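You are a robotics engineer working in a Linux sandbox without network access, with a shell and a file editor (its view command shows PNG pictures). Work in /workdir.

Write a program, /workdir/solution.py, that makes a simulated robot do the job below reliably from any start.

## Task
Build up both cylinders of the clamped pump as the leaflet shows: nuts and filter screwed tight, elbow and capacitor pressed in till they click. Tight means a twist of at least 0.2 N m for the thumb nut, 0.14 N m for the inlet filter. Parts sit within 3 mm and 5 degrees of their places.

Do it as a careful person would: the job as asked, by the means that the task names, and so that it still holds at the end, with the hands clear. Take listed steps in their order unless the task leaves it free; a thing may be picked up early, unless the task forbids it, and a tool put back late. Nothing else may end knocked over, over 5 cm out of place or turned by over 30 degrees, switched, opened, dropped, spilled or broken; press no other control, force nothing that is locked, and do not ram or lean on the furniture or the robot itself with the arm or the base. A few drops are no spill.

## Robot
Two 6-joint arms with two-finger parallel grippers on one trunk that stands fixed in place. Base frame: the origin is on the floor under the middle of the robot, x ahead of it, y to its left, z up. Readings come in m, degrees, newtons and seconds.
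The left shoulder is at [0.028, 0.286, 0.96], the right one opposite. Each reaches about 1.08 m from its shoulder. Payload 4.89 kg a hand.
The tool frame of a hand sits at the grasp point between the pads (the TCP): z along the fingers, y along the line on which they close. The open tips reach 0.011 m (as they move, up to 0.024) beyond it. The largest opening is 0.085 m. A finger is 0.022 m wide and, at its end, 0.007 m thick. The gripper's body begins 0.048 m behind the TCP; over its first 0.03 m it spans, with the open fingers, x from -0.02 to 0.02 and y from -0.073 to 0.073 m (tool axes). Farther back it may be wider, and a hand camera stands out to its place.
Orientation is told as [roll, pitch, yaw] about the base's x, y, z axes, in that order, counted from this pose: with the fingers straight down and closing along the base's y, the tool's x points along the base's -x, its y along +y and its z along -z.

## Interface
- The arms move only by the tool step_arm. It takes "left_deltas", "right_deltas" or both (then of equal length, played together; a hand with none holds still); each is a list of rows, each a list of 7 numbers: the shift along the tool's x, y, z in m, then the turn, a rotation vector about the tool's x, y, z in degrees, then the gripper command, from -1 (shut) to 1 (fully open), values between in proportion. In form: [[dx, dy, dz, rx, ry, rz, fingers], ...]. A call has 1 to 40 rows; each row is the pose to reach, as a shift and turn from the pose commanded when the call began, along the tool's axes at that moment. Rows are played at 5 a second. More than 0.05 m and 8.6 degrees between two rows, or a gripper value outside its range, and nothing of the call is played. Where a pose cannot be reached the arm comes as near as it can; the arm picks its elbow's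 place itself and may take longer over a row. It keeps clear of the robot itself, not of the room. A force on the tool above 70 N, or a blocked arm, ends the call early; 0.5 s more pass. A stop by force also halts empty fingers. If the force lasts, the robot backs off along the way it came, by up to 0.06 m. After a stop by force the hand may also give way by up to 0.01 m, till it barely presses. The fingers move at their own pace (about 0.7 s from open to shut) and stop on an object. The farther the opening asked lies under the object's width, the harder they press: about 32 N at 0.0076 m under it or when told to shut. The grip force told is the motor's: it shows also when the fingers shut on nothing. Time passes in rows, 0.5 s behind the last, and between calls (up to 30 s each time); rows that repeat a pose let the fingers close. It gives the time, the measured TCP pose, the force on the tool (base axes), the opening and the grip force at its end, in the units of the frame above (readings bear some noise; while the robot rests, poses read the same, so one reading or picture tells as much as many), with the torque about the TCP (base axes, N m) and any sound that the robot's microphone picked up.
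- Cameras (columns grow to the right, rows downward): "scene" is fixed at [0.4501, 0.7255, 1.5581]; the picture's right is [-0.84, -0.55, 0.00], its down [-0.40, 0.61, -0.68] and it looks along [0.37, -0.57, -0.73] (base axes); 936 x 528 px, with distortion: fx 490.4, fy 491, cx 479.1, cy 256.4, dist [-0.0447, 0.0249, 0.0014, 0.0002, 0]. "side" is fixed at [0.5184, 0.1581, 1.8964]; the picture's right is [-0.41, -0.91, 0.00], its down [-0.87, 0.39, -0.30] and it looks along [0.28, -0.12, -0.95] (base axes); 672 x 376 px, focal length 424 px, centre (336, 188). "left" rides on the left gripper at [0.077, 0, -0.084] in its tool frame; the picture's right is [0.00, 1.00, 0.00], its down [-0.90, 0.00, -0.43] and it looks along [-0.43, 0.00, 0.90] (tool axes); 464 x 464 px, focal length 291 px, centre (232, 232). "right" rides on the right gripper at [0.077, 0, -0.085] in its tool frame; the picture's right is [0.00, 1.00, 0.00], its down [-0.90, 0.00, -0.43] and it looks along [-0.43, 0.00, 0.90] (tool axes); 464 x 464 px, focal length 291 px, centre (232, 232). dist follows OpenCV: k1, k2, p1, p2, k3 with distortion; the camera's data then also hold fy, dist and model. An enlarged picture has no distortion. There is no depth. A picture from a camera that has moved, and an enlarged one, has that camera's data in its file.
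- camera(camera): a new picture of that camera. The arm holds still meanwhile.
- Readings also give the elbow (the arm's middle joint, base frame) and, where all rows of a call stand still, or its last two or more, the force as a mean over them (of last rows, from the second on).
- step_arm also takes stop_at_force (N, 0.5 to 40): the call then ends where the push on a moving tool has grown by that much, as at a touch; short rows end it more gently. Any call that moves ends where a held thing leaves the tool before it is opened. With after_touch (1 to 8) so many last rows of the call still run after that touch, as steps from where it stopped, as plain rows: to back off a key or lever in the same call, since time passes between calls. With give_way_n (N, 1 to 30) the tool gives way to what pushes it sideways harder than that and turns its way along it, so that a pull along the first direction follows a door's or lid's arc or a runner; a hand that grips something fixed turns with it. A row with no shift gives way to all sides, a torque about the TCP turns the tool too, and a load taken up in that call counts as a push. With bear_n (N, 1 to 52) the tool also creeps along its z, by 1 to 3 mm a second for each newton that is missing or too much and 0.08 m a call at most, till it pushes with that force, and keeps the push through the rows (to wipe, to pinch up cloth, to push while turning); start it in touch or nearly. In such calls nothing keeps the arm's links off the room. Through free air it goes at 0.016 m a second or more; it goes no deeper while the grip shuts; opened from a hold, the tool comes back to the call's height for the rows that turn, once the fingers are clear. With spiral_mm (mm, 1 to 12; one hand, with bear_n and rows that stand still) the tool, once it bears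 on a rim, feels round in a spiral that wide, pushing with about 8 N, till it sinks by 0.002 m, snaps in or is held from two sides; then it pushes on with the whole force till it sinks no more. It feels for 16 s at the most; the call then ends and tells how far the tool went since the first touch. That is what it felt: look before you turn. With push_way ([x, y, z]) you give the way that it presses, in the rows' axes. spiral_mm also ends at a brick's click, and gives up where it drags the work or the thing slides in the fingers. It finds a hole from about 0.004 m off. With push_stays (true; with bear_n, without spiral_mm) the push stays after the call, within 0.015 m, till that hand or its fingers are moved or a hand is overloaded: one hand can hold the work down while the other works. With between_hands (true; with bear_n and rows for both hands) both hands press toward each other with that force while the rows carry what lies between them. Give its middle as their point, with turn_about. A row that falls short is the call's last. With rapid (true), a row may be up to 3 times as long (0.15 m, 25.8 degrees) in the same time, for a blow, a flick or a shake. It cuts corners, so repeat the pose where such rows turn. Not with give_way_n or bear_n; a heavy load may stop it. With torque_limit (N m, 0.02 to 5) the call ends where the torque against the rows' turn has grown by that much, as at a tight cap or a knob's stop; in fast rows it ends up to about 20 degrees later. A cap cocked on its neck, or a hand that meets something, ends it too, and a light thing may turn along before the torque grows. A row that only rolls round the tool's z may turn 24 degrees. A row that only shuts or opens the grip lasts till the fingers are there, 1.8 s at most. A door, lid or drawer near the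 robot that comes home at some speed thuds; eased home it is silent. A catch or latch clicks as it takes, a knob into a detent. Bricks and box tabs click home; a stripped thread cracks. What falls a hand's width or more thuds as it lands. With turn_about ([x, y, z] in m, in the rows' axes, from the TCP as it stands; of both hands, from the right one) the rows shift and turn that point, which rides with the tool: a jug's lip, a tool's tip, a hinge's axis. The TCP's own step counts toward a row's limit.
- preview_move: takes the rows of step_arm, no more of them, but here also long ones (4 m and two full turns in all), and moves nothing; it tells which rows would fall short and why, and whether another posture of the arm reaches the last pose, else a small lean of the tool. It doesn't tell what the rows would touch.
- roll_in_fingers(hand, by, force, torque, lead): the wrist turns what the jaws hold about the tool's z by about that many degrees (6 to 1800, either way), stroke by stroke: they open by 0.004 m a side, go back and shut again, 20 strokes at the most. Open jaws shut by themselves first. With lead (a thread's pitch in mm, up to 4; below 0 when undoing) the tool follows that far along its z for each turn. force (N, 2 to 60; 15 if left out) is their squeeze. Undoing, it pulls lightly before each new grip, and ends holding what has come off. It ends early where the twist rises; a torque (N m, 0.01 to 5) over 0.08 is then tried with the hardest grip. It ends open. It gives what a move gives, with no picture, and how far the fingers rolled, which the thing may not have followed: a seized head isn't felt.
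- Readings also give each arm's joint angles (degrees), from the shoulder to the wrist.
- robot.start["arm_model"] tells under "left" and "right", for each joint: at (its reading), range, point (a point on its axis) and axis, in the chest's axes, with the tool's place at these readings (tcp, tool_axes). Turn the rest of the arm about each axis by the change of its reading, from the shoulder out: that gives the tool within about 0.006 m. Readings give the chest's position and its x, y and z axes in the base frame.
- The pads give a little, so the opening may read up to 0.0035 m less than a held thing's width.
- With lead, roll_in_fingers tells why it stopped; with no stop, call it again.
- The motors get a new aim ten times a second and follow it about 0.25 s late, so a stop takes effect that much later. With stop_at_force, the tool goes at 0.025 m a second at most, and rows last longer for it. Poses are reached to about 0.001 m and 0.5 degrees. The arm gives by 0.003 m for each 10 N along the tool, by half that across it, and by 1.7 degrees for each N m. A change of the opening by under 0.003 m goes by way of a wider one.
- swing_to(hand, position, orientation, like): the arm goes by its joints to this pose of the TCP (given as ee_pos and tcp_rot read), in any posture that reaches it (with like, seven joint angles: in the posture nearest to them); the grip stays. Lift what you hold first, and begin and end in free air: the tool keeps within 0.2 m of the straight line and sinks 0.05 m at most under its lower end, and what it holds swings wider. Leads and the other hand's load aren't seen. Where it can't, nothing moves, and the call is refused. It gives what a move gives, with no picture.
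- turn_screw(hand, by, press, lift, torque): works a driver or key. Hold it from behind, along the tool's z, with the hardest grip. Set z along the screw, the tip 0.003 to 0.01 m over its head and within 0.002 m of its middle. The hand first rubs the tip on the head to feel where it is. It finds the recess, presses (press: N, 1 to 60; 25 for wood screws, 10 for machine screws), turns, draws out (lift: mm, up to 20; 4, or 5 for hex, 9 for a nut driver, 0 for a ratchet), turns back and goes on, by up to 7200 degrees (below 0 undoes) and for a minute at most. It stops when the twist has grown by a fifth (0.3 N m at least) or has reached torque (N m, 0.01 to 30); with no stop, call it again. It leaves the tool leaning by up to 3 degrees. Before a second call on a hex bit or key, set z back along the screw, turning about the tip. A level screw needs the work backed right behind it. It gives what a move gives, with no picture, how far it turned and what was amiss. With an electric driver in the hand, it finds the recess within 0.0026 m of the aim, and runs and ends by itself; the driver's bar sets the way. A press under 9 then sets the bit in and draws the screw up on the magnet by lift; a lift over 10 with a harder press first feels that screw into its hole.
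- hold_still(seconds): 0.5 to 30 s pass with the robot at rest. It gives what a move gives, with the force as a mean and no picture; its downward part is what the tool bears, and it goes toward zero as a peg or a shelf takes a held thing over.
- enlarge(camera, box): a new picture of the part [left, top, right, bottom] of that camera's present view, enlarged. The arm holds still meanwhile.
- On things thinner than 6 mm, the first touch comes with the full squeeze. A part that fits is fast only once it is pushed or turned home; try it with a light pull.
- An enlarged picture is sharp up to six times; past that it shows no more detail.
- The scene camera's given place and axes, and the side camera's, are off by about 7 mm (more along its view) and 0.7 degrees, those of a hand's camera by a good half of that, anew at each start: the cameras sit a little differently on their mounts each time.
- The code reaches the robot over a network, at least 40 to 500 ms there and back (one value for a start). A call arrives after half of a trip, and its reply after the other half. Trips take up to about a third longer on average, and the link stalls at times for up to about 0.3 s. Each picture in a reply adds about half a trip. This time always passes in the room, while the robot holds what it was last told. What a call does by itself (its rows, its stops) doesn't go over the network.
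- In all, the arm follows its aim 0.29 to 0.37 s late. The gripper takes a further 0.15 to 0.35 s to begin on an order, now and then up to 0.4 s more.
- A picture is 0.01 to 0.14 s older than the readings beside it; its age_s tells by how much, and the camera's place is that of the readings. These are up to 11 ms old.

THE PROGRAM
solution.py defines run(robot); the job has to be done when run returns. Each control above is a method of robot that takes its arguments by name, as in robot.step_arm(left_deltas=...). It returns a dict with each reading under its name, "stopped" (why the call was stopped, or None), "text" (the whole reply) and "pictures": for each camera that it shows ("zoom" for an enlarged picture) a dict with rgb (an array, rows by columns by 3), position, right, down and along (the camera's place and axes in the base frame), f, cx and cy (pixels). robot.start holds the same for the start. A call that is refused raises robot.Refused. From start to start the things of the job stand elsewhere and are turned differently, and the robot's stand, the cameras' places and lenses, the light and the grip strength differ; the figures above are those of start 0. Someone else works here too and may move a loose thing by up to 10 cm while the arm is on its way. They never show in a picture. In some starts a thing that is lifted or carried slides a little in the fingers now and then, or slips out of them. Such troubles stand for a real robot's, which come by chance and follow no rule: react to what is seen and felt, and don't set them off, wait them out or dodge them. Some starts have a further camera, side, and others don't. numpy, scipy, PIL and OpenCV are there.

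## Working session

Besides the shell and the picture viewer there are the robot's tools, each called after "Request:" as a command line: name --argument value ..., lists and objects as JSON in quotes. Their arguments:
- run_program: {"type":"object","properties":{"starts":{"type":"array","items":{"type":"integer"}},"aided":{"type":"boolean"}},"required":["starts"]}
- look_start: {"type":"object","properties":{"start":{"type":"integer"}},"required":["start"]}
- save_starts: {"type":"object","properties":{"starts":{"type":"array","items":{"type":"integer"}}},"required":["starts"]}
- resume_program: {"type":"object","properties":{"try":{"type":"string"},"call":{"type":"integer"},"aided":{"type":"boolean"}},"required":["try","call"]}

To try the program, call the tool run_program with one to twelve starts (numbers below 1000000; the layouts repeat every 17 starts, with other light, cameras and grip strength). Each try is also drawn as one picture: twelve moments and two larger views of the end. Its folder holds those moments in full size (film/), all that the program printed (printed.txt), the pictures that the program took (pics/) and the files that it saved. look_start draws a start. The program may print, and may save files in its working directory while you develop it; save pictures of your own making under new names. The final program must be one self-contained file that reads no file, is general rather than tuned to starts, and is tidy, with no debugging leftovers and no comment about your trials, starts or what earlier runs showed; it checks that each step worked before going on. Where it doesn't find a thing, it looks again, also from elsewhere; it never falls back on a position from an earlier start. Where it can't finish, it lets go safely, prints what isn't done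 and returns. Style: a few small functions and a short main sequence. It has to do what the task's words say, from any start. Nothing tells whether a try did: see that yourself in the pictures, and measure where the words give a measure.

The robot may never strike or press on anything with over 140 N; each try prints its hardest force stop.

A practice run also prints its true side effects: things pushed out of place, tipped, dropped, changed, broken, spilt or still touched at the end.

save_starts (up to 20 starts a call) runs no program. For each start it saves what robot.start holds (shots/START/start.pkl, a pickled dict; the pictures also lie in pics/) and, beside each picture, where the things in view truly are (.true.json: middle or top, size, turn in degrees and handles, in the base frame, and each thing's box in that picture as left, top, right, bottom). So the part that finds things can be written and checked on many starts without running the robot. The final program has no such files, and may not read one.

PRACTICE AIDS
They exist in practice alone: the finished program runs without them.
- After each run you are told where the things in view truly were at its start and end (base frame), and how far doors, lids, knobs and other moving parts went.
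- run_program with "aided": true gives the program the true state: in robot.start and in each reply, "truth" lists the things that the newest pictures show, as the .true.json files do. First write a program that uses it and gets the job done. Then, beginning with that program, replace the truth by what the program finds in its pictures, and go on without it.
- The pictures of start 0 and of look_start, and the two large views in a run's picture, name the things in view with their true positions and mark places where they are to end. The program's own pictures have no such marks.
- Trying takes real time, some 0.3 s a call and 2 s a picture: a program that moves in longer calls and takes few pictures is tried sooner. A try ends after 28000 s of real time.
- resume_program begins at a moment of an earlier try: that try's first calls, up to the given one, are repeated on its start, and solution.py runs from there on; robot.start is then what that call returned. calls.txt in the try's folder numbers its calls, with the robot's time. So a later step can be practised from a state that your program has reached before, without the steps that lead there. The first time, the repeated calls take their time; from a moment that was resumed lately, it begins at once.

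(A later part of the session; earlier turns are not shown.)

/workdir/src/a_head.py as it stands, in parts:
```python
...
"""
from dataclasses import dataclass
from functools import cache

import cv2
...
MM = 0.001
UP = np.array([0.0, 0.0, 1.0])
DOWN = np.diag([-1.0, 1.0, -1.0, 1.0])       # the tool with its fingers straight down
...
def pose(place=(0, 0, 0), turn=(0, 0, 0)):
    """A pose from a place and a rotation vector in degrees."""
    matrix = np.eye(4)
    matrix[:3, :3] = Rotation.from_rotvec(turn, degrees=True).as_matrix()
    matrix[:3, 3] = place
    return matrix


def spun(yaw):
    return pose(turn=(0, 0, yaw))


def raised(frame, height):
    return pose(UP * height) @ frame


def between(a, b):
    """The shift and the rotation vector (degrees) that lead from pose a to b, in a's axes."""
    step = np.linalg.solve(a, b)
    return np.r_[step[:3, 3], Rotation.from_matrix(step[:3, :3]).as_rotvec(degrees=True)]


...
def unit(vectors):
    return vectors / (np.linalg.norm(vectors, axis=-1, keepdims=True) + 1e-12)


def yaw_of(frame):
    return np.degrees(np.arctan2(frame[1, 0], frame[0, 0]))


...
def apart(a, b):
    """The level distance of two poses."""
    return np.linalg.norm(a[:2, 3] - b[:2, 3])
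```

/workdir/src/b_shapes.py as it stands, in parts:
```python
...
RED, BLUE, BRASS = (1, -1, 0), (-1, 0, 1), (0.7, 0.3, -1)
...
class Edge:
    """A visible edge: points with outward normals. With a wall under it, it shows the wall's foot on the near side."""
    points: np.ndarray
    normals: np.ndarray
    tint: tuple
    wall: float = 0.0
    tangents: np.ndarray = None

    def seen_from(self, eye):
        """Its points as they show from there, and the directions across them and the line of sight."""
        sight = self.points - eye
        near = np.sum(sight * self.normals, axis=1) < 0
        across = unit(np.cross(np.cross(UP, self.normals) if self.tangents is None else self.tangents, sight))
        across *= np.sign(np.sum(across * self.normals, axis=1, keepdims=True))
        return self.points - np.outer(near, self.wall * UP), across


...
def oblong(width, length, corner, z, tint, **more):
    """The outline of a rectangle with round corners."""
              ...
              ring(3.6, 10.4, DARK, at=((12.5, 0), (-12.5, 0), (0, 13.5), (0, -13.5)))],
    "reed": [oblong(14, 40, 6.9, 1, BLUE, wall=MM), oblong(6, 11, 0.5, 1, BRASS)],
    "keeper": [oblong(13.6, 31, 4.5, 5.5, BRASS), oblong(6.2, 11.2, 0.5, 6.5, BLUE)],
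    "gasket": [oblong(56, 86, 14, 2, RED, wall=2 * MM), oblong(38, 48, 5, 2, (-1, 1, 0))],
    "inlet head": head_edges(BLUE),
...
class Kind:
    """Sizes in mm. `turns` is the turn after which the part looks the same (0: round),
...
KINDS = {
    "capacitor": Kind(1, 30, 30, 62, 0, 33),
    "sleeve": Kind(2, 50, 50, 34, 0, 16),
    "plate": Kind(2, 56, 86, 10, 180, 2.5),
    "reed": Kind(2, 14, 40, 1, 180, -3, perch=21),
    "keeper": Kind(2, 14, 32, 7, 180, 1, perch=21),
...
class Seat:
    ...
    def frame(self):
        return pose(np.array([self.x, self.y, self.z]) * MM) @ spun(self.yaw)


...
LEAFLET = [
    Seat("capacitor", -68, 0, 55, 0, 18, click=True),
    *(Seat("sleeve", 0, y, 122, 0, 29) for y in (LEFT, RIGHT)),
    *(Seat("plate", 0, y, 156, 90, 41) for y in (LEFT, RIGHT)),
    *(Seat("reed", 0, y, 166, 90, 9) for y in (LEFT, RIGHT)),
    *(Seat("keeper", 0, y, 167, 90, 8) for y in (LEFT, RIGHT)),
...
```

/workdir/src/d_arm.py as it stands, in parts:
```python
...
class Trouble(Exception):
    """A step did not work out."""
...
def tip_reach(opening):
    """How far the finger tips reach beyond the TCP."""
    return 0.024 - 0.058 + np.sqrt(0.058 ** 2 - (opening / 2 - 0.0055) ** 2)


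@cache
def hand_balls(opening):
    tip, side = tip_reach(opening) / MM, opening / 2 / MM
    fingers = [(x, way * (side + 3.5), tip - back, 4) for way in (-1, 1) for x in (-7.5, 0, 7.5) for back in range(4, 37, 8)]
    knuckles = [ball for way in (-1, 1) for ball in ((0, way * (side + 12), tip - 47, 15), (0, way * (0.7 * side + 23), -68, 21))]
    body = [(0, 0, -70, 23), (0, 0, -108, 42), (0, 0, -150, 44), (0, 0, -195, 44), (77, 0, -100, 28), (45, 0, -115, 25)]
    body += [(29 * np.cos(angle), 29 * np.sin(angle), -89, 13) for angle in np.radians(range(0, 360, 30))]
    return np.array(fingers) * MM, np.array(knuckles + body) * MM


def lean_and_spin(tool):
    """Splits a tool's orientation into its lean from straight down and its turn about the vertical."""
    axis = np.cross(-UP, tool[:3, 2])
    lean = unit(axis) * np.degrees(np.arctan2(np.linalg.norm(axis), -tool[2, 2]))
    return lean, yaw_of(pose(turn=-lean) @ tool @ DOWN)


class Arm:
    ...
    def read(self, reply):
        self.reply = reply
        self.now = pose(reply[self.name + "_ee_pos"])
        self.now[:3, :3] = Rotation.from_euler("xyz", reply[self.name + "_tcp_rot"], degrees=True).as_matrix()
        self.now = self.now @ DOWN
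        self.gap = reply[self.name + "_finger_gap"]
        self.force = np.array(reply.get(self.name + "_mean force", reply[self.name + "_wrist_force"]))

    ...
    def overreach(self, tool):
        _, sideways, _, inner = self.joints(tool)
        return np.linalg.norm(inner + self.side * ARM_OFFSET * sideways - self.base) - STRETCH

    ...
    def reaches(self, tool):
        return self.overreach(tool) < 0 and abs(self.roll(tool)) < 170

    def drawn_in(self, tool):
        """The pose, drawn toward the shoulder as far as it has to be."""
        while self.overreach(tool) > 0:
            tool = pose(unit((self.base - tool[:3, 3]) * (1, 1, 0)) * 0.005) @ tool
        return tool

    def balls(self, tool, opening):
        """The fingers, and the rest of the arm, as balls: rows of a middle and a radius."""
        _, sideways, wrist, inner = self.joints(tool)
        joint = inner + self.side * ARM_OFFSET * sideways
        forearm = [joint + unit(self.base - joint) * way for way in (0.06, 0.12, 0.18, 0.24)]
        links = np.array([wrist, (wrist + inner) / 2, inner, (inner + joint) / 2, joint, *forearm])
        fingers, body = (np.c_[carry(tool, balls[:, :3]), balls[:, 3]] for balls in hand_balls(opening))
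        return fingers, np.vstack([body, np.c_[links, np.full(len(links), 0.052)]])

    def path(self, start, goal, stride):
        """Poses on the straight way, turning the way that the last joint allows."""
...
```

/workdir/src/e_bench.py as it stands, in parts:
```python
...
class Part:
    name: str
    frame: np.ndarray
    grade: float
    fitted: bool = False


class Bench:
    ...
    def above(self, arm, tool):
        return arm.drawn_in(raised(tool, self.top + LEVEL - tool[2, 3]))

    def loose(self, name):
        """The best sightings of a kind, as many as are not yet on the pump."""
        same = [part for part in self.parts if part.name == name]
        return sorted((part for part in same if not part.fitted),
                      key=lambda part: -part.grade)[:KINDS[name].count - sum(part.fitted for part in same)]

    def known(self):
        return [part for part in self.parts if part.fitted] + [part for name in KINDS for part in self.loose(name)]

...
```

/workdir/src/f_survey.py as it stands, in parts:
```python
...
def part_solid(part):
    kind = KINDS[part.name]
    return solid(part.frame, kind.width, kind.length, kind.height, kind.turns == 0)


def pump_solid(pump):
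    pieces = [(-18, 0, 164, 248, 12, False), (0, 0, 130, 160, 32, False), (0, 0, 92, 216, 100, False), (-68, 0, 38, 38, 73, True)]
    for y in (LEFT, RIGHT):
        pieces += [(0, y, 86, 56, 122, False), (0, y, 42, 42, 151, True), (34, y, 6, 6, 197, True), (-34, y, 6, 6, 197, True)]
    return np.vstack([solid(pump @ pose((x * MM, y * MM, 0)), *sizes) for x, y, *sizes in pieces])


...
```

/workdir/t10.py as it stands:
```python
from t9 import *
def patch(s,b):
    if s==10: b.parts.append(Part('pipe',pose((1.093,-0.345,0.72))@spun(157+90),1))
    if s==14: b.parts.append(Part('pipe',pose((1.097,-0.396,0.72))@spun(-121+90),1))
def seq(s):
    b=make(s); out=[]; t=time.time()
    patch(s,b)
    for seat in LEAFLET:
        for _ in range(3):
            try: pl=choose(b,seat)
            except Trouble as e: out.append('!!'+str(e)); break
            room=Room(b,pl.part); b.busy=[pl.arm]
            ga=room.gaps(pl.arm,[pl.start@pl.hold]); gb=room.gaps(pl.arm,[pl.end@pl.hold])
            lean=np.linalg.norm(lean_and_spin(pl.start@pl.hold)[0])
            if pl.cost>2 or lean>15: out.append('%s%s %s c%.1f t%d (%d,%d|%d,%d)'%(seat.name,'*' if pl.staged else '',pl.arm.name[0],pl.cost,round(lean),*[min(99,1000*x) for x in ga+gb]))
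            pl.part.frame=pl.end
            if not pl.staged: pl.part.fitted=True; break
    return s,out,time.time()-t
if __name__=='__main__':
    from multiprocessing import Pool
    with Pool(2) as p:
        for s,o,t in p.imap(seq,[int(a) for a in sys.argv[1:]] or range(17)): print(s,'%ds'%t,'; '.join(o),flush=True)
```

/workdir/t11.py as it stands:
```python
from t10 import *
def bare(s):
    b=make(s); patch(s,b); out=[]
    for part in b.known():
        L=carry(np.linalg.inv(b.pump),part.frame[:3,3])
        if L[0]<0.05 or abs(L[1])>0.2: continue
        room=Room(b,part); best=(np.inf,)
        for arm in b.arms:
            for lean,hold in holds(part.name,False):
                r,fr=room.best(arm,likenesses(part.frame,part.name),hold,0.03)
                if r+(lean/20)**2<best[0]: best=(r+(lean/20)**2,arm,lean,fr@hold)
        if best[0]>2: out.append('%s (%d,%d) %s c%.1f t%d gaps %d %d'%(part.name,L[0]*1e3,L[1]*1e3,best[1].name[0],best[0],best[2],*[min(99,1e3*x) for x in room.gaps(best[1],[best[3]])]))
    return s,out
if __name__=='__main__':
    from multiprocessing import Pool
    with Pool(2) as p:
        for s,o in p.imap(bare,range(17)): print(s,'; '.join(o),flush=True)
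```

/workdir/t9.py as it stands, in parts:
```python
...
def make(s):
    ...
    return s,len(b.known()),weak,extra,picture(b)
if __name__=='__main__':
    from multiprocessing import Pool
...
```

View /workdir/tmp/v.png

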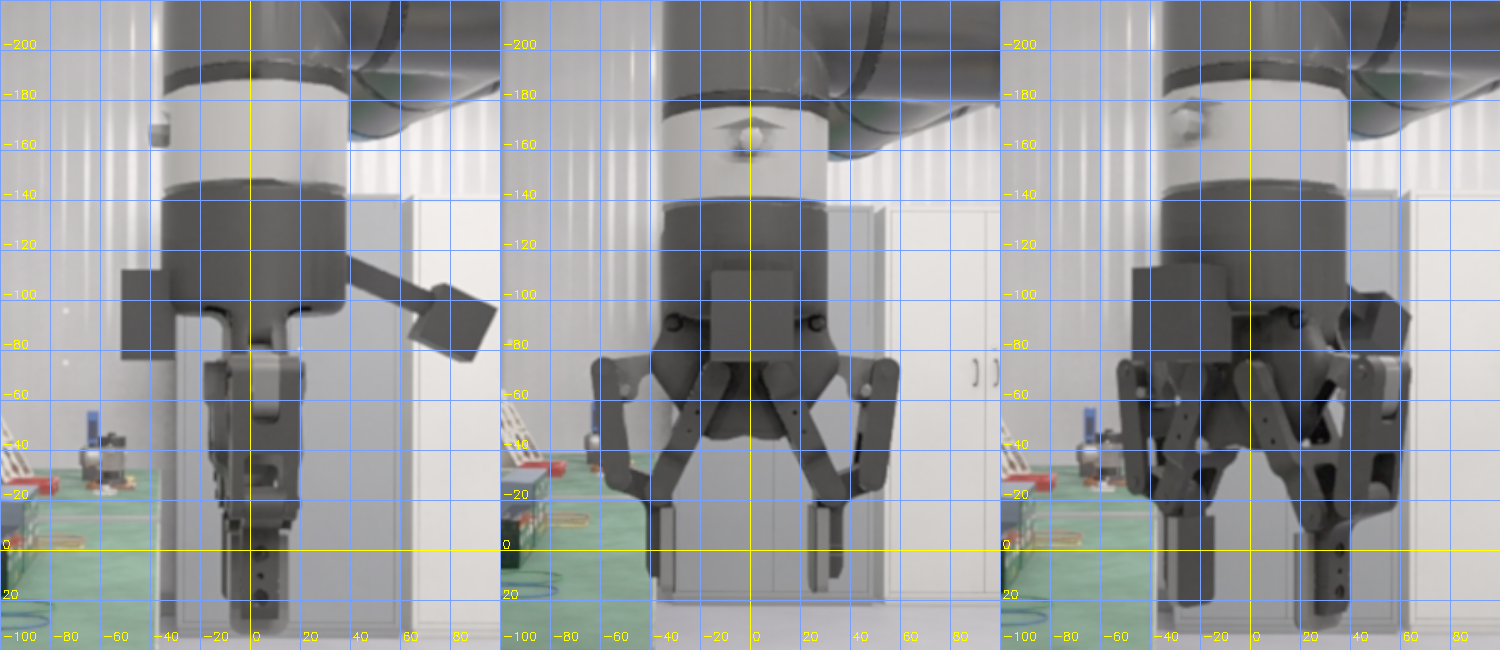

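```bash
cd /workdir && python - <<'EOF'
p='src/d_arm.py'; s=open(p).read()
a=s.index('@cache'); b=s.index('def lean_and_spin')
s=s[:a]+'''@cache
def hand_balls(opening):
    """The fingers, and the rest of the hand, as balls in the tool's frame."""
    tip, side = tip_reach(opening) / MM, opening / 2 / MM
    fingers = [(x, way * (side + 3.5), tip - back, 4) for way in (-1, 1) for x in (-7.5, 0, 7.5) for back in range(4, 37, 8)]
    links = np.linspace((0, side + 12, tip - 47, 15), (0, side / 4 + 37, -68, 21), 3)
    body = [(0, 0, -68, 22), (0, 0, -135, 39), (0, 0, -165, 42), (0, 0, -195, 42), (80, 0, -94, 21), (50, 0, -108, 12)]
    body += [(26 * np.cos(angle), 26 * np.sin(angle), -108, 13) for angle in np.radians(range(0, 360, 30))]
    body += [(-49, y, z, 7) for y in (-12, 0, 12) for z in (-84, -97, -110)]
    return np.array(fingers) * MM, np.vstack([links, links * (1, -1, 1, 1), body]) * MM


'''+s[b:]
open(p,'w').write(s)
EOF
time OMP_NUM_THREADS=1 python t10.py; OMP_NUM_THREADS=1 python t11.py | grep "[a-z]"
```

```text
0 16s sleeve r c6.5 t7 (11,3|8,15); pipe r c2.9 t29 (55,46|33,41)
1 15s 
2 16s gasket r c1.2 t21 (20,41|13,29); inlet head r c1.6 t21 (13,16|16,37); pipe r c1.3 t17 (47,36|34,48)
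3 12s sleeve r c4.1 t21 (59,43|8,7); filter* l c6.5 t7 (27,15|40,60); pipe r c1.9 t21 (69,49|32,46)
4 23s nut* l c4.3 t0 (99,37|99,37); nut* r c4.9 t14 (9,15|99,38); filter* l c5.3 t14 (37,16|52,60); pipe r c1.8 t20 (29,37|31,48)
5 18s sleeve l c2.5 t14 (67,51|8,10); nut r c2.3 t0 (11,9|7,33); nut* l c6.0 t21 (14,16|99,38); nut* r c23.1 t42 (33,-6|25,21); filter* r c18.3 t21 (46,-5|99,59)
6 13s nut l c3.9 t0 (8,6|7,33)
7 15s inlet head* l c4.7 t0 (31,24|56,39); pipe r c2.5 t28 (52,22|36,41)
8 23s 
9 19s nut* r c9.1 t7 (0,10|48,38)
10 22s nut* l c25.7 t42 (22,12|30,-8); elbow r c4.9 t21 (14,7|10,35); filter* r c7.3 t35 (62,46|42,56); pipe r c3.6 t34 (99,47|33,38)
11 20s pipe r c2.0 t21 (99,49|32,46)
12 20s nut* l c9.0 t21 (4,8|99,38); elbow r c47.1 t28 (53,-27|15,38); filter* r c5.8 t21 (99,15|48,59); pipe r c2.2 t24 (46,43|32,44)
13 20s nut r c4.7 t0 (12,5|7,33)
14 16s sleeve r c2.4 t14 (41,19|8,10); reed l c3.3 t28 (18,24|9,13); gasket l c2.4 t28 (20,39|13,26); nut r c2.2 t0 (18,12|7,33); elbow r c20.1 t35 (46,-8|11,32); pipe r c3.2 t33 (99,43|31,38)
15 31s reed l c3.3 t28 (18,26|9,13); gasket l c2.4 t28 (20,39|13,26); nut r c2.4 t0 (17,10|7,33); nut* l c5.5 t21 (25,18|99,38); nut* r c10.6 t7 (6,5|99,38); filter r c5.6 t0 (10,3|18,45); pipe r c1.6 t20 (45,43|31,48)
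16 28s sleeve r c5.8 t28 (99,49|8,6); gasket r c2.1 t28 (20,39|13,26); nut* r c4.2 t7 (99,38|99,38); nut* r c9.5 t21 (1,13|99,38)
0 sleeve (103,-47) r c5.7 t7 gaps 11 3
5 nut (194,36) r c4.6 t42 gaps 33 19
9 nut (82,-17) r c3.6 t21 gaps 5 9
10 elbow (102,4) r c4.7 t21 gaps 14 7
12 nut (145,38) l c4.6 t21 gaps 4 8; elbow (140,82) l c12.0 t14 gaps 21 -3; filter (188,-46) r c2.6 t21 gaps 20 11
14 elbow (187,40) r c4.9 t42 gaps 43 16
15 nut (92,56) r c5.2 t7 gaps 6 5
16 nut (77,105) r c3.8 t21 gaps 3 13
real	3m0.877s
user	5m42.851s
sys	0m2.175s
```

```bash
cd /workdir && cat > src/g_plan.py <<'EOF'
# ---------------------------------------------------------------- choosing a grip

SPARE = 0.01        # the open fingers stand this much wider than the part
HOVER = 0.09


@dataclass
class Hold:
    tool: np.ndarray        # the tool's pose in the part's frame
    width: float
    cost: float


@dataclass
class Plan:
    cost: float
    part: Part
    arm: Arm
    hold: Hold
    start: np.ndarray       # the part's pose where it is picked up
    end: np.ndarray         # the part's pose where it is let go
    seat: Seat = None       # none for a stop on the bench


def holds(name, upright=False):
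    """The ways to grip a part. A hand that leans reaches farther."""
    kind = KINDS[name]
    ways = [(kind.width, 0, 90), (kind.width, 0, -90)][:1 + (kind.turns == 360)]
    ways += [(30, 7, 0), (30, 7, 180)] if name == "elbow" else []
    tilts = [0] if upright else range(-42, 43, 7)
    rolls = range(-40, 41, 10) if name == "pipe" else [0]
    for (width, middle, yaw), tilt, roll in product(ways, tilts, rolls):
        height = kind.tips + 6 * np.cos(np.radians(tilt)) + 11 * abs(np.sin(np.radians(tilt)))
        pads = pose((0, middle * MM, height * MM), (0, roll, 0)) @ spun(yaw) @ DOWN @ pose(turn=(0, tilt, 0))
        yield Hold(pads @ pose((0, 0, 6 * MM - tip_reach(width * MM))), width * MM, (tilt ** 2 + roll ** 2) / 400 + middle / 7)


def likenesses(frame, name):
    return [frame @ spun(yaw) for yaw in range(0, 360, KINDS[name].turns or 15)]


def hover(arm, tool):
    return arm.drawn_in(raised(tool, HOVER))


class Room:
    """Everything that a hand has to keep clear of while it handles one part."""

    def __init__(self, bench, part, more=()):
        self.bench, self.part = bench, part
        self.underfoot = (8 - min(KINDS[part.name].tips, 2)) * MM
        others = [other for other in bench.known() if other is not part] + list(more)
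        self.points = cKDTree(np.vstack([bench.scenery] + [part_solid(other) for other in others]))

    def gaps(self, arm, hold, tools):
        """How near the fingers, and the rest of the arm, come to anything but what lies under the tips."""
        fingers, body = map(np.vstack, zip(*(arm.balls(tool, hold.width + SPARE) for tool in tools)))
        fingers[:, 2] += self.underfoot
        gaps = [np.min(self.points.query(balls[:, :3], distance_upper_bound=0.075)[0] - balls[:, 3]) for balls in (fingers, body)]
        return gaps[0], min(gaps[1], np.min(body[:, 2] - body[:, 3]) - self.bench.top)

    def risk(self, arm, hold, tools):
        fingers, body = self.gaps(arm, hold, tools)
        failed = sum(np.linalg.norm(between(tool, tools[-1]) * [1e3, 1e3, 1e3, 1, 1, 1]) < 12 for tool in self.part.failed)
        return 4 * max(0, 1 - fingers / 0.008) ** 2 + 8 * max(0, 1 - body / 0.02) ** 2 + 3 * failed + abs(arm.roll(tools[-1])) / 300

    def best(self, arm, hold, frames, lift=0.03):
        """Of these poses of the part, the one that is safest to come to with this hold, as (risk, pose)."""
        options = [(self.risk(arm, hold, [frame @ hold.tool]), k) for k, frame in enumerate(frames)
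                   if arm.reaches(raised(frame @ hold.tool, lift))]
        best = (np.inf, None)
        for least, k in sorted(options):
            if least >= best[0]:
                break
            tool = frames[k] @ hold.tool
            way = arm.path(self.bench.above(arm, tool), hover(arm, tool), 0.04) + arm.path(hover(arm, tool), tool, 0.03)
            risk = self.risk(arm, hold, way)
            best = (risk, frames[k]) if risk < best[0] else best
        return best

    def grips(self, upright=False):
        """The ways to pick the part up, as plans without an end, the safest first."""
        plans = []
        for arm, hold in product(self.bench.arms, holds(self.part.name, upright)):
            risk, start = self.best(arm, hold, likenesses(self.part.frame, self.part.name))
            plans.append(Plan(risk + hold.cost + 0.3 * (arm not in self.bench.busy), self.part, arm, hold, start, None))
        return sorted((plan for plan in plans if plan.start is not None), key=lambda plan: plan.cost)

    def complete(self, grips, ends, lift=0.03):
        """The safest of these plans, ending at one of these poses."""
        best = Plan(np.inf, *[None] * 5)
        for plan in grips:
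            if plan.cost < best.cost:
                risk, end = self.best(plan.arm, plan.hold, ends, lift)
                best = min(best, replace(plan, cost=plan.cost + risk, end=end), key=lambda plan: plan.cost)
        return best


def free_spots(bench, part, arm):
    """A few bare places on the bench, far from other things, that this arm reaches from straight above."""
    others = [part_solid(other) for other in bench.known() if other is not part] + [pump_solid(bench.pump)]
    spots = bench.bare[::7]
    crowding = np.maximum(0, 0.11 - cKDTree(np.vstack(others)[:, :2]).query(spots[:, :2])[0])
    stretch = np.maximum(0, np.linalg.norm((spots - arm.base)[:, :2], axis=1) - 0.82)
    way = np.linalg.norm(spots - part.frame[:3, 3], axis=1)
    costs = 20 * crowding + 50 * stretch + way + 9 * (way < 0.04)
    for _ in range(3):
        spot = spots[np.argmin(costs)]
        costs[np.linalg.norm(spots - spot, axis=1) < 0.08] += 9
        yield spot


def to_bench(bench, part, grips=None):
    """A plan that stands a part where it is easier to get at, turned about as it has to go on."""
    room = Room(bench, part)
    seat = bench.pump @ next(seat for seat in LEAFLET if seat.name == part.name).frame
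    nearer = min(bench.arms, key=lambda arm: apart(pose(arm.base), seat))
    yaws = [yaw_of(end) + more for end in likenesses(seat, part.name)[::2] for more in (-50, 0, 50)]
    stops = [pose(spot) @ spun(yaw) for spot in free_spots(bench, part, nearer) for yaw in yaws[1::3] + yaws[:3]]
    return room.complete(grips or room.grips(), stops)


def to_seat(bench, part, seat):
    room = Room(bench, part)
    ends = likenesses(bench.pump @ seat.frame, seat.name)
    return replace(room.complete(room.grips(upright=seat.twist > 0), ends, seat.entry * MM + 0.01), seat=seat)


def choose(bench, seat):
    """The safest way to bring a part to its seat, if need be by a stop on the bench."""
    def cost(plan):
        return plan.cost + 4 * (plan.seat is None)

    plans = [to_seat(bench, part, seat) for part in bench.loose(seat.name)]
    if all(plan.cost > 4 for plan in plans):
        plans += [to_bench(bench, part) for part in bench.loose(seat.name)]
    if all(plan.cost == np.inf for plan in plans):
        raise Trouble(f"no {seat.name} is within reach")
    return min(plans, key=cost)


def walled_in(bench):
    """The loose parts that will be much harder to get at once the pump has grown, the easiest first."""
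    found = []
    for part in bench.known():
        if apart(part.frame, bench.pump) < 0.3:
            turn = max(k for k, seat in enumerate(LEAFLET) if seat.name == part.name)
            built = [Part(seat.name, bench.pump @ seat.frame, 1) for seat in LEAFLET[:turn]]
            now, then = (min((plan.cost for plan in Room(bench, part, more).grips()), default=np.inf) for more in ((), built))
            found += [(now, part)] * int(then > now + 2)
    return [part for _, part in sorted(found, key=lambda pair: pair[0])]
EOF
python - <<'EOF'
p='/workdir/src/a_head.py'; s=open(p).read()
s=s.replace("from dataclasses import dataclass\nfrom functools import cache\n","from dataclasses import dataclass, replace\nfrom functools import cache\nfrom itertools import product\n")
open(p,'w').write(s)
p='/workdir/src/e_bench.py'; s=open(p).read()
s=s.replace("    fitted: bool = False\n","    fitted: bool = False\n    failed: tuple = ()          # tool poses at which a grip on it did not work\n")
open(p,'w').write(s)
p='/workdir/src/b_shapes.py'; s=open(p).read()
s=s.replace('Kind(2, 50, 50, 34, 0, 16)','Kind(2, 50, 50, 34, 0, 19)')
s=s.replace('''    """A visible edge: points with outward normals. With a wall under it, it shows the wall's foot on the near side."""''','''    """A visible edge: points with outward normals. With a wall under it, it shows the wall's foot
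    on the near side; the wall of a hole (below 0) shows its foot on the far side."""''')
s=s.replace('''        near = np.sum(sight * self.normals, axis=1) < 0
        across = unit(np.cross(np.cross(UP, self.normals) if self.tangents is None else self.tangents, sight))
        across *= np.sign(np.sum(across * self.normals, axis=1, keepdims=True))
        return self.points - np.outer(near, self.wall * UP), across''','''        wall_shows = self.wall * np.sum(sight * self.normals, axis=1) < 0
        across = unit(np.cross(np.cross(UP, self.normals), sight))
        across *= np.sign(np.sum(across * self.normals, axis=1, keepdims=True))
        return self.points - np.outer(wall_shows, abs(self.wall) * UP), across''').replace("    tangents: np.ndarray = None\n","")
s=s.replace('oblong(6, 11, 0.5, 1, BRASS)]','oblong(6, 11, 0.5, 1, BRASS, wall=-MM)]').replace("oblong(38, 48, 5, 2, (-1, 1, 0))]","oblong(38, 48, 5, 2, (-1, 1, 0), wall=-2 * MM)]")
open(p,'w').write(s)
EOF
cat > t10.py <<'EOF'
from t9 import *
def patch(s,b):
    if s==10: b.parts.append(Part('pipe',pose((1.093,-0.345,0.72))@spun(157+90),1))
    if s==14: b.parts.append(Part('pipe',pose((1.097,-0.396,0.72))@spun(-121+90),1))
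def seq(s):
    b=make(s); out=[]; t=time.time()
    patch(s,b)
    def do(pl,tag=''):
        room=Room(b,pl.part); b.busy=[pl.arm]
        ga=room.gaps(pl.arm,pl.hold,[pl.start@pl.hold.tool]); gb=room.gaps(pl.arm,pl.hold,[pl.end@pl.hold.tool])
        lean=np.linalg.norm(lean_and_spin(pl.start@pl.hold.tool)[0])
        if pl.cost>2.5 or lean>25 or not pl.seat: out.append('%s%s%s %s c%.1f t%d w%d (%d,%d|%d,%d)'%(tag,pl.part.name,'*' if not pl.seat else '',pl.arm.name[0],pl.cost,round(lean),pl.hold.width*1e3,*[min(99,1000*x) for x in ga+gb]))
        pl.part.frame=pl.end; pl.part.fitted=bool(pl.seat)
    for part in walled_in(b): do(to_bench(b,part),'EARLY ')
    for seat in LEAFLET:
        for _ in range(3):
            try: pl=choose(b,seat)
            except Trouble as e: out.append('!!'+str(e)); break
            do(pl)
            if pl.seat: break
    return s,out,time.time()-t
if __name__=='__main__':
    from multiprocessing import Pool
    with Pool(2) as p:
        for s,o,t in p.imap(seq,[int(a) for a in sys.argv[1:]] or range(17)): print(s,'%ds'%t,'; '.join(o),flush=True)
EOF
OMP_NUM_THREADS=1 python t10.py
```

```text
0 36s sleeve r c6.2 t7 w50 (11,3|9,17); pipe r c2.9 t29 w12 (55,46|33,41)
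1 42s 
2 39s 
3 30s sleeve r c3.4 t21 w50 (60,43|9,9); filter* l c2.5 t7 w32 (27,15|49,60)
4 47s nut* l c0.3 t0 w25 (99,37|99,37); nut* l c0.0 t0 w25 (99,37|99,37); nut* l c0.0 t0 w25 (99,37|99,37); filter* l c1.2 t14 w32 (37,16|99,60)
5 38s EARLY nut* r c4.6 t42 w25 (33,19|99,20); nut* l c2.0 t21 w25 (14,16|99,38); filter* l c1.5 t21 w32 (49,31|99,59)
6 33s nut l c3.9 t0 w25 (8,6|7,33)
7 44s inlet head* l c0.7 t0 w56 (31,24|58,39); pipe r c2.5 t28 w12 (52,22|36,41)
8 49s 
9 45s nut* r c5.1 t7 w25 (0,10|99,38)
10 39s EARLY filter* r c0.8 t14 w32 (13,31|39,20); nut* l c2.4 t28 w25 (37,24|99,36); elbow r c5.2 t21 w16 (16,7|11,35); pipe r c3.3 t34 w12 (99,47|33,38)
11 34s 
12 31s nut* l c5.0 t21 w25 (4,8|40,38); elbow* l c12.2 t14 w16 (58,-3|99,52); filter* r c1.7 t21 w32 (99,15|99,59)
13 39s nut r c4.7 t0 w25 (12,5|7,33)
14 27s EARLY elbow* r c5.1 t42 w16 (43,16|39,37); reed l c3.3 t28 w14 (18,24|9,13); gasket l c2.4 t28 w56 (20,39|13,26); pipe r c3.2 t33 w12 (99,43|31,38)
15 48s reed l c3.3 t28 w14 (18,26|9,13); gasket l c2.4 t28 w56 (20,39|13,26); nut* l c1.5 t21 w25 (25,18|99,38); nut* r c6.5 t7 w25 (6,5|99,38); filter r c5.6 t0 w32 (10,3|18,45)
16 40s sleeve r c5.3 t28 w50 (99,52|9,7); gasket r c2.1 t28 w56 (20,39|13,26); nut* r c0.1 t7 w25 (99,38|99,38); nut* r c5.4 t21 w25 (1,13|99,38)
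```

```bash
cd /workdir && cat > t11.py <<'EOF'
from t10 import *
b=make(12)
print(b.pump[:3,3])
for p in b.known():
    L=np.linalg.solve(b.pump,p.frame)
    if L[0,3]>0.05 and abs(L[1,3])<0.25: print(p.name,(L[:2,3]*1e3).round(),round(yaw_of(L)))
part=b.loose('elbow')[0]
room=Room(b,part); kind=KINDS['elbow']
res=[]
for arm in b.arms:
  for (width,middle,yaw),tilt,roll in product([(16,0,90),(16,0,-90),(30,7,0),(30,7,180)],range(-77,78,7),(0,)):
    height = kind.tips + 6 * np.cos(np.radians(tilt)) + 11 * abs(np.sin(np.radians(tilt)))
    pads = pose((0, middle * MM, height * MM), (0, roll, 0)) @ spun(yaw) @ DOWN @ pose(turn=(0, tilt, 0))
    h=Hold(pads @ pose((0, 0, 6 * MM - tip_reach(width * MM))), width * MM, 0)
    t=part.frame@h.tool
    res.append((arm.name,width,yaw,tilt,round(arm.overreach(raised(t,0.03))*1e3),round(arm.roll(t)),np.round(np.array(room.gaps(arm,h,[t]))*1e3)))
for r in sorted([r for r in res if r[4]<12],key=lambda r:-r[6][1])[:14]: print(r)
EOF
OMP_NUM_THREADS=1 python t11.py
```

```text
[ 0.78990918 -0.05035364  0.72090539]
capacitor [ 200. -112.] 1
keeper [  80. -240.] 94
nut [146.  39.] 1
elbow [141.  82.] 74
filter [189. -46.] 1
pipe [ 268. -208.] 150
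('left', 16, 90, 7, 11, 179, array([20., 29.]))
('left', 16, 90, 14, -19, 179, array([21., 16.]))
('right', 30, 0, -21, 0, 57, array([24.,  9.]))
('right', 30, 180, 21, 0, -123, array([24.,  9.]))
('left', 16, 90, 21, -47, 179, array([23.,  4.]))
('left', 16, 90, 28, -71, 179, array([23., -3.]))
('left', 16, -90, -14, -19, -1, array([21., -4.]))
('left', 16, -90, -7, 11, -1, array([20., -4.]))
('left', 16, 90, 35, -92, 179, array([23., -6.]))
('right', 16, 90, 21, 5, 142, array([23., -6.]))
('right', 30, 0, -28, -17, 57, array([25., -8.]))
('right', 30, 180, 28, -17, -123, array([25., -8.]))
('left', 16, 90, 42, -107, 180, array([ 23., -11.]))
('left', 16, -90, -42, -107, 0, array([ 23., -11.]))
```

```bash
cd /workdir && python - <<'EOF'
p='/workdir/src/d_arm.py'; s=open(p).read()
s=s.replace('''        links = np.array([wrist, (wrist + inner) / 2, inner, (inner + joint) / 2, joint, *forearm])''','''        links = np.vstack([np.linspace(wrist, 1.2 * inner - 0.2 * wrist, 5), np.linspace(inner, 1.15 * joint - 0.15 * inner, 6), forearm])''')
s=s.replace("np.full(len(links), 0.052)","np.full(len(links), 0.044)").replace("for way in (0.06, 0.12, 0.18, 0.24)]","for way in np.arange(0.04, 0.25, 0.04)]")
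open(p,'w').write(s)
p='/workdir/src/g_plan.py'; s=open(p).read()
s=s.replace("SPARE = 0.01  ","SPARE = 0.008 ").replace("int(then > now + 2)","int(then > max(now + 1, 3))")
s=s.replace("if arm.reaches(raised(frame @ hold.tool, lift))]","if arm.reaches(raised(frame @ hold.tool, lift))]").replace("lift=0.03","lift=0.02")
open(p,'w').write(s)
EOF
OMP_NUM_THREADS=1 python t11.py | tail -14 | head -6; OMP_NUM_THREADS=1 python t10.py 0 4 5 9 10 12 14 15 16
```

```text
('left', 16, 90, 7, 11, 179, array([20., 29.]))
('left', 16, 90, 14, -19, 179, array([22., 16.]))
('right', 30, 0, -21, 0, 57, array([24., 11.]))
('right', 30, 180, 21, 0, -123, array([24., 11.]))
('left', 16, 90, 21, -47, 179, array([23.,  4.]))
('right', 16, 90, 21, 5, 142, array([23., -0.]))
0 40s sleeve r c6.2 t7 w50 (11,3|7,17); pipe r c2.9 t29 w12 (56,47|33,41)
4 48s nut* l c0.3 t0 w25 (99,37|99,37); nut* l c0.0 t0 w25 (99,37|99,37); nut* l c0.0 t0 w25 (99,37|99,37); filter* l c1.2 t14 w32 (38,16|99,60)
5 41s EARLY nut* r c4.6 t42 w25 (34,20|99,20); nut* l c1.9 t21 w25 (15,16|99,37); filter* l c1.5 t21 w32 (49,31|99,59)
9 47s EARLY nut* r c3.6 t21 w25 (5,9|99,37)
10 44s EARLY filter* r c0.8 t14 w32 (14,30|39,20); nut* l c2.4 t28 w25 (38,25|99,36); elbow r c5.1 t21 w16 (16,7|11,35); pipe r c3.3 t34 w12 (99,48|34,39)
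12 34s EARLY nut* r c3.4 t35 w25 (19,18|56,34); EARLY elbow* r c4.3 t21 w30 (41,10|44,49); filter* r c2.1 t28 w32 (99,20|99,58)
14 31s EARLY elbow* r c4.9 t42 w16 (43,20|39,37); reed l c3.5 t28 w14 (18,25|9,12); gasket l c2.4 t28 w56 (19,39|12,26); pipe r c3.2 t33 w12 (99,43|31,38)
15 53s EARLY nut* r c5.1 t7 w25 (6,5|66,38); reed l c3.5 t28 w14 (18,27|9,12); gasket l c2.4 t28 w56 (19,39|12,26); nut* l c1.5 t21 w25 (25,18|99,37); filter r c5.6 t0 w32 (10,3|17,44)
16 43s EARLY nut* r c3.4 t21 w25 (4,13|67,37); sleeve r c5.6 t28 w50 (99,52|8,6); gasket r c2.1 t28 w56 (19,39|12,26); nut* r c0.1 t7 w25 (99,38|99,38)
```

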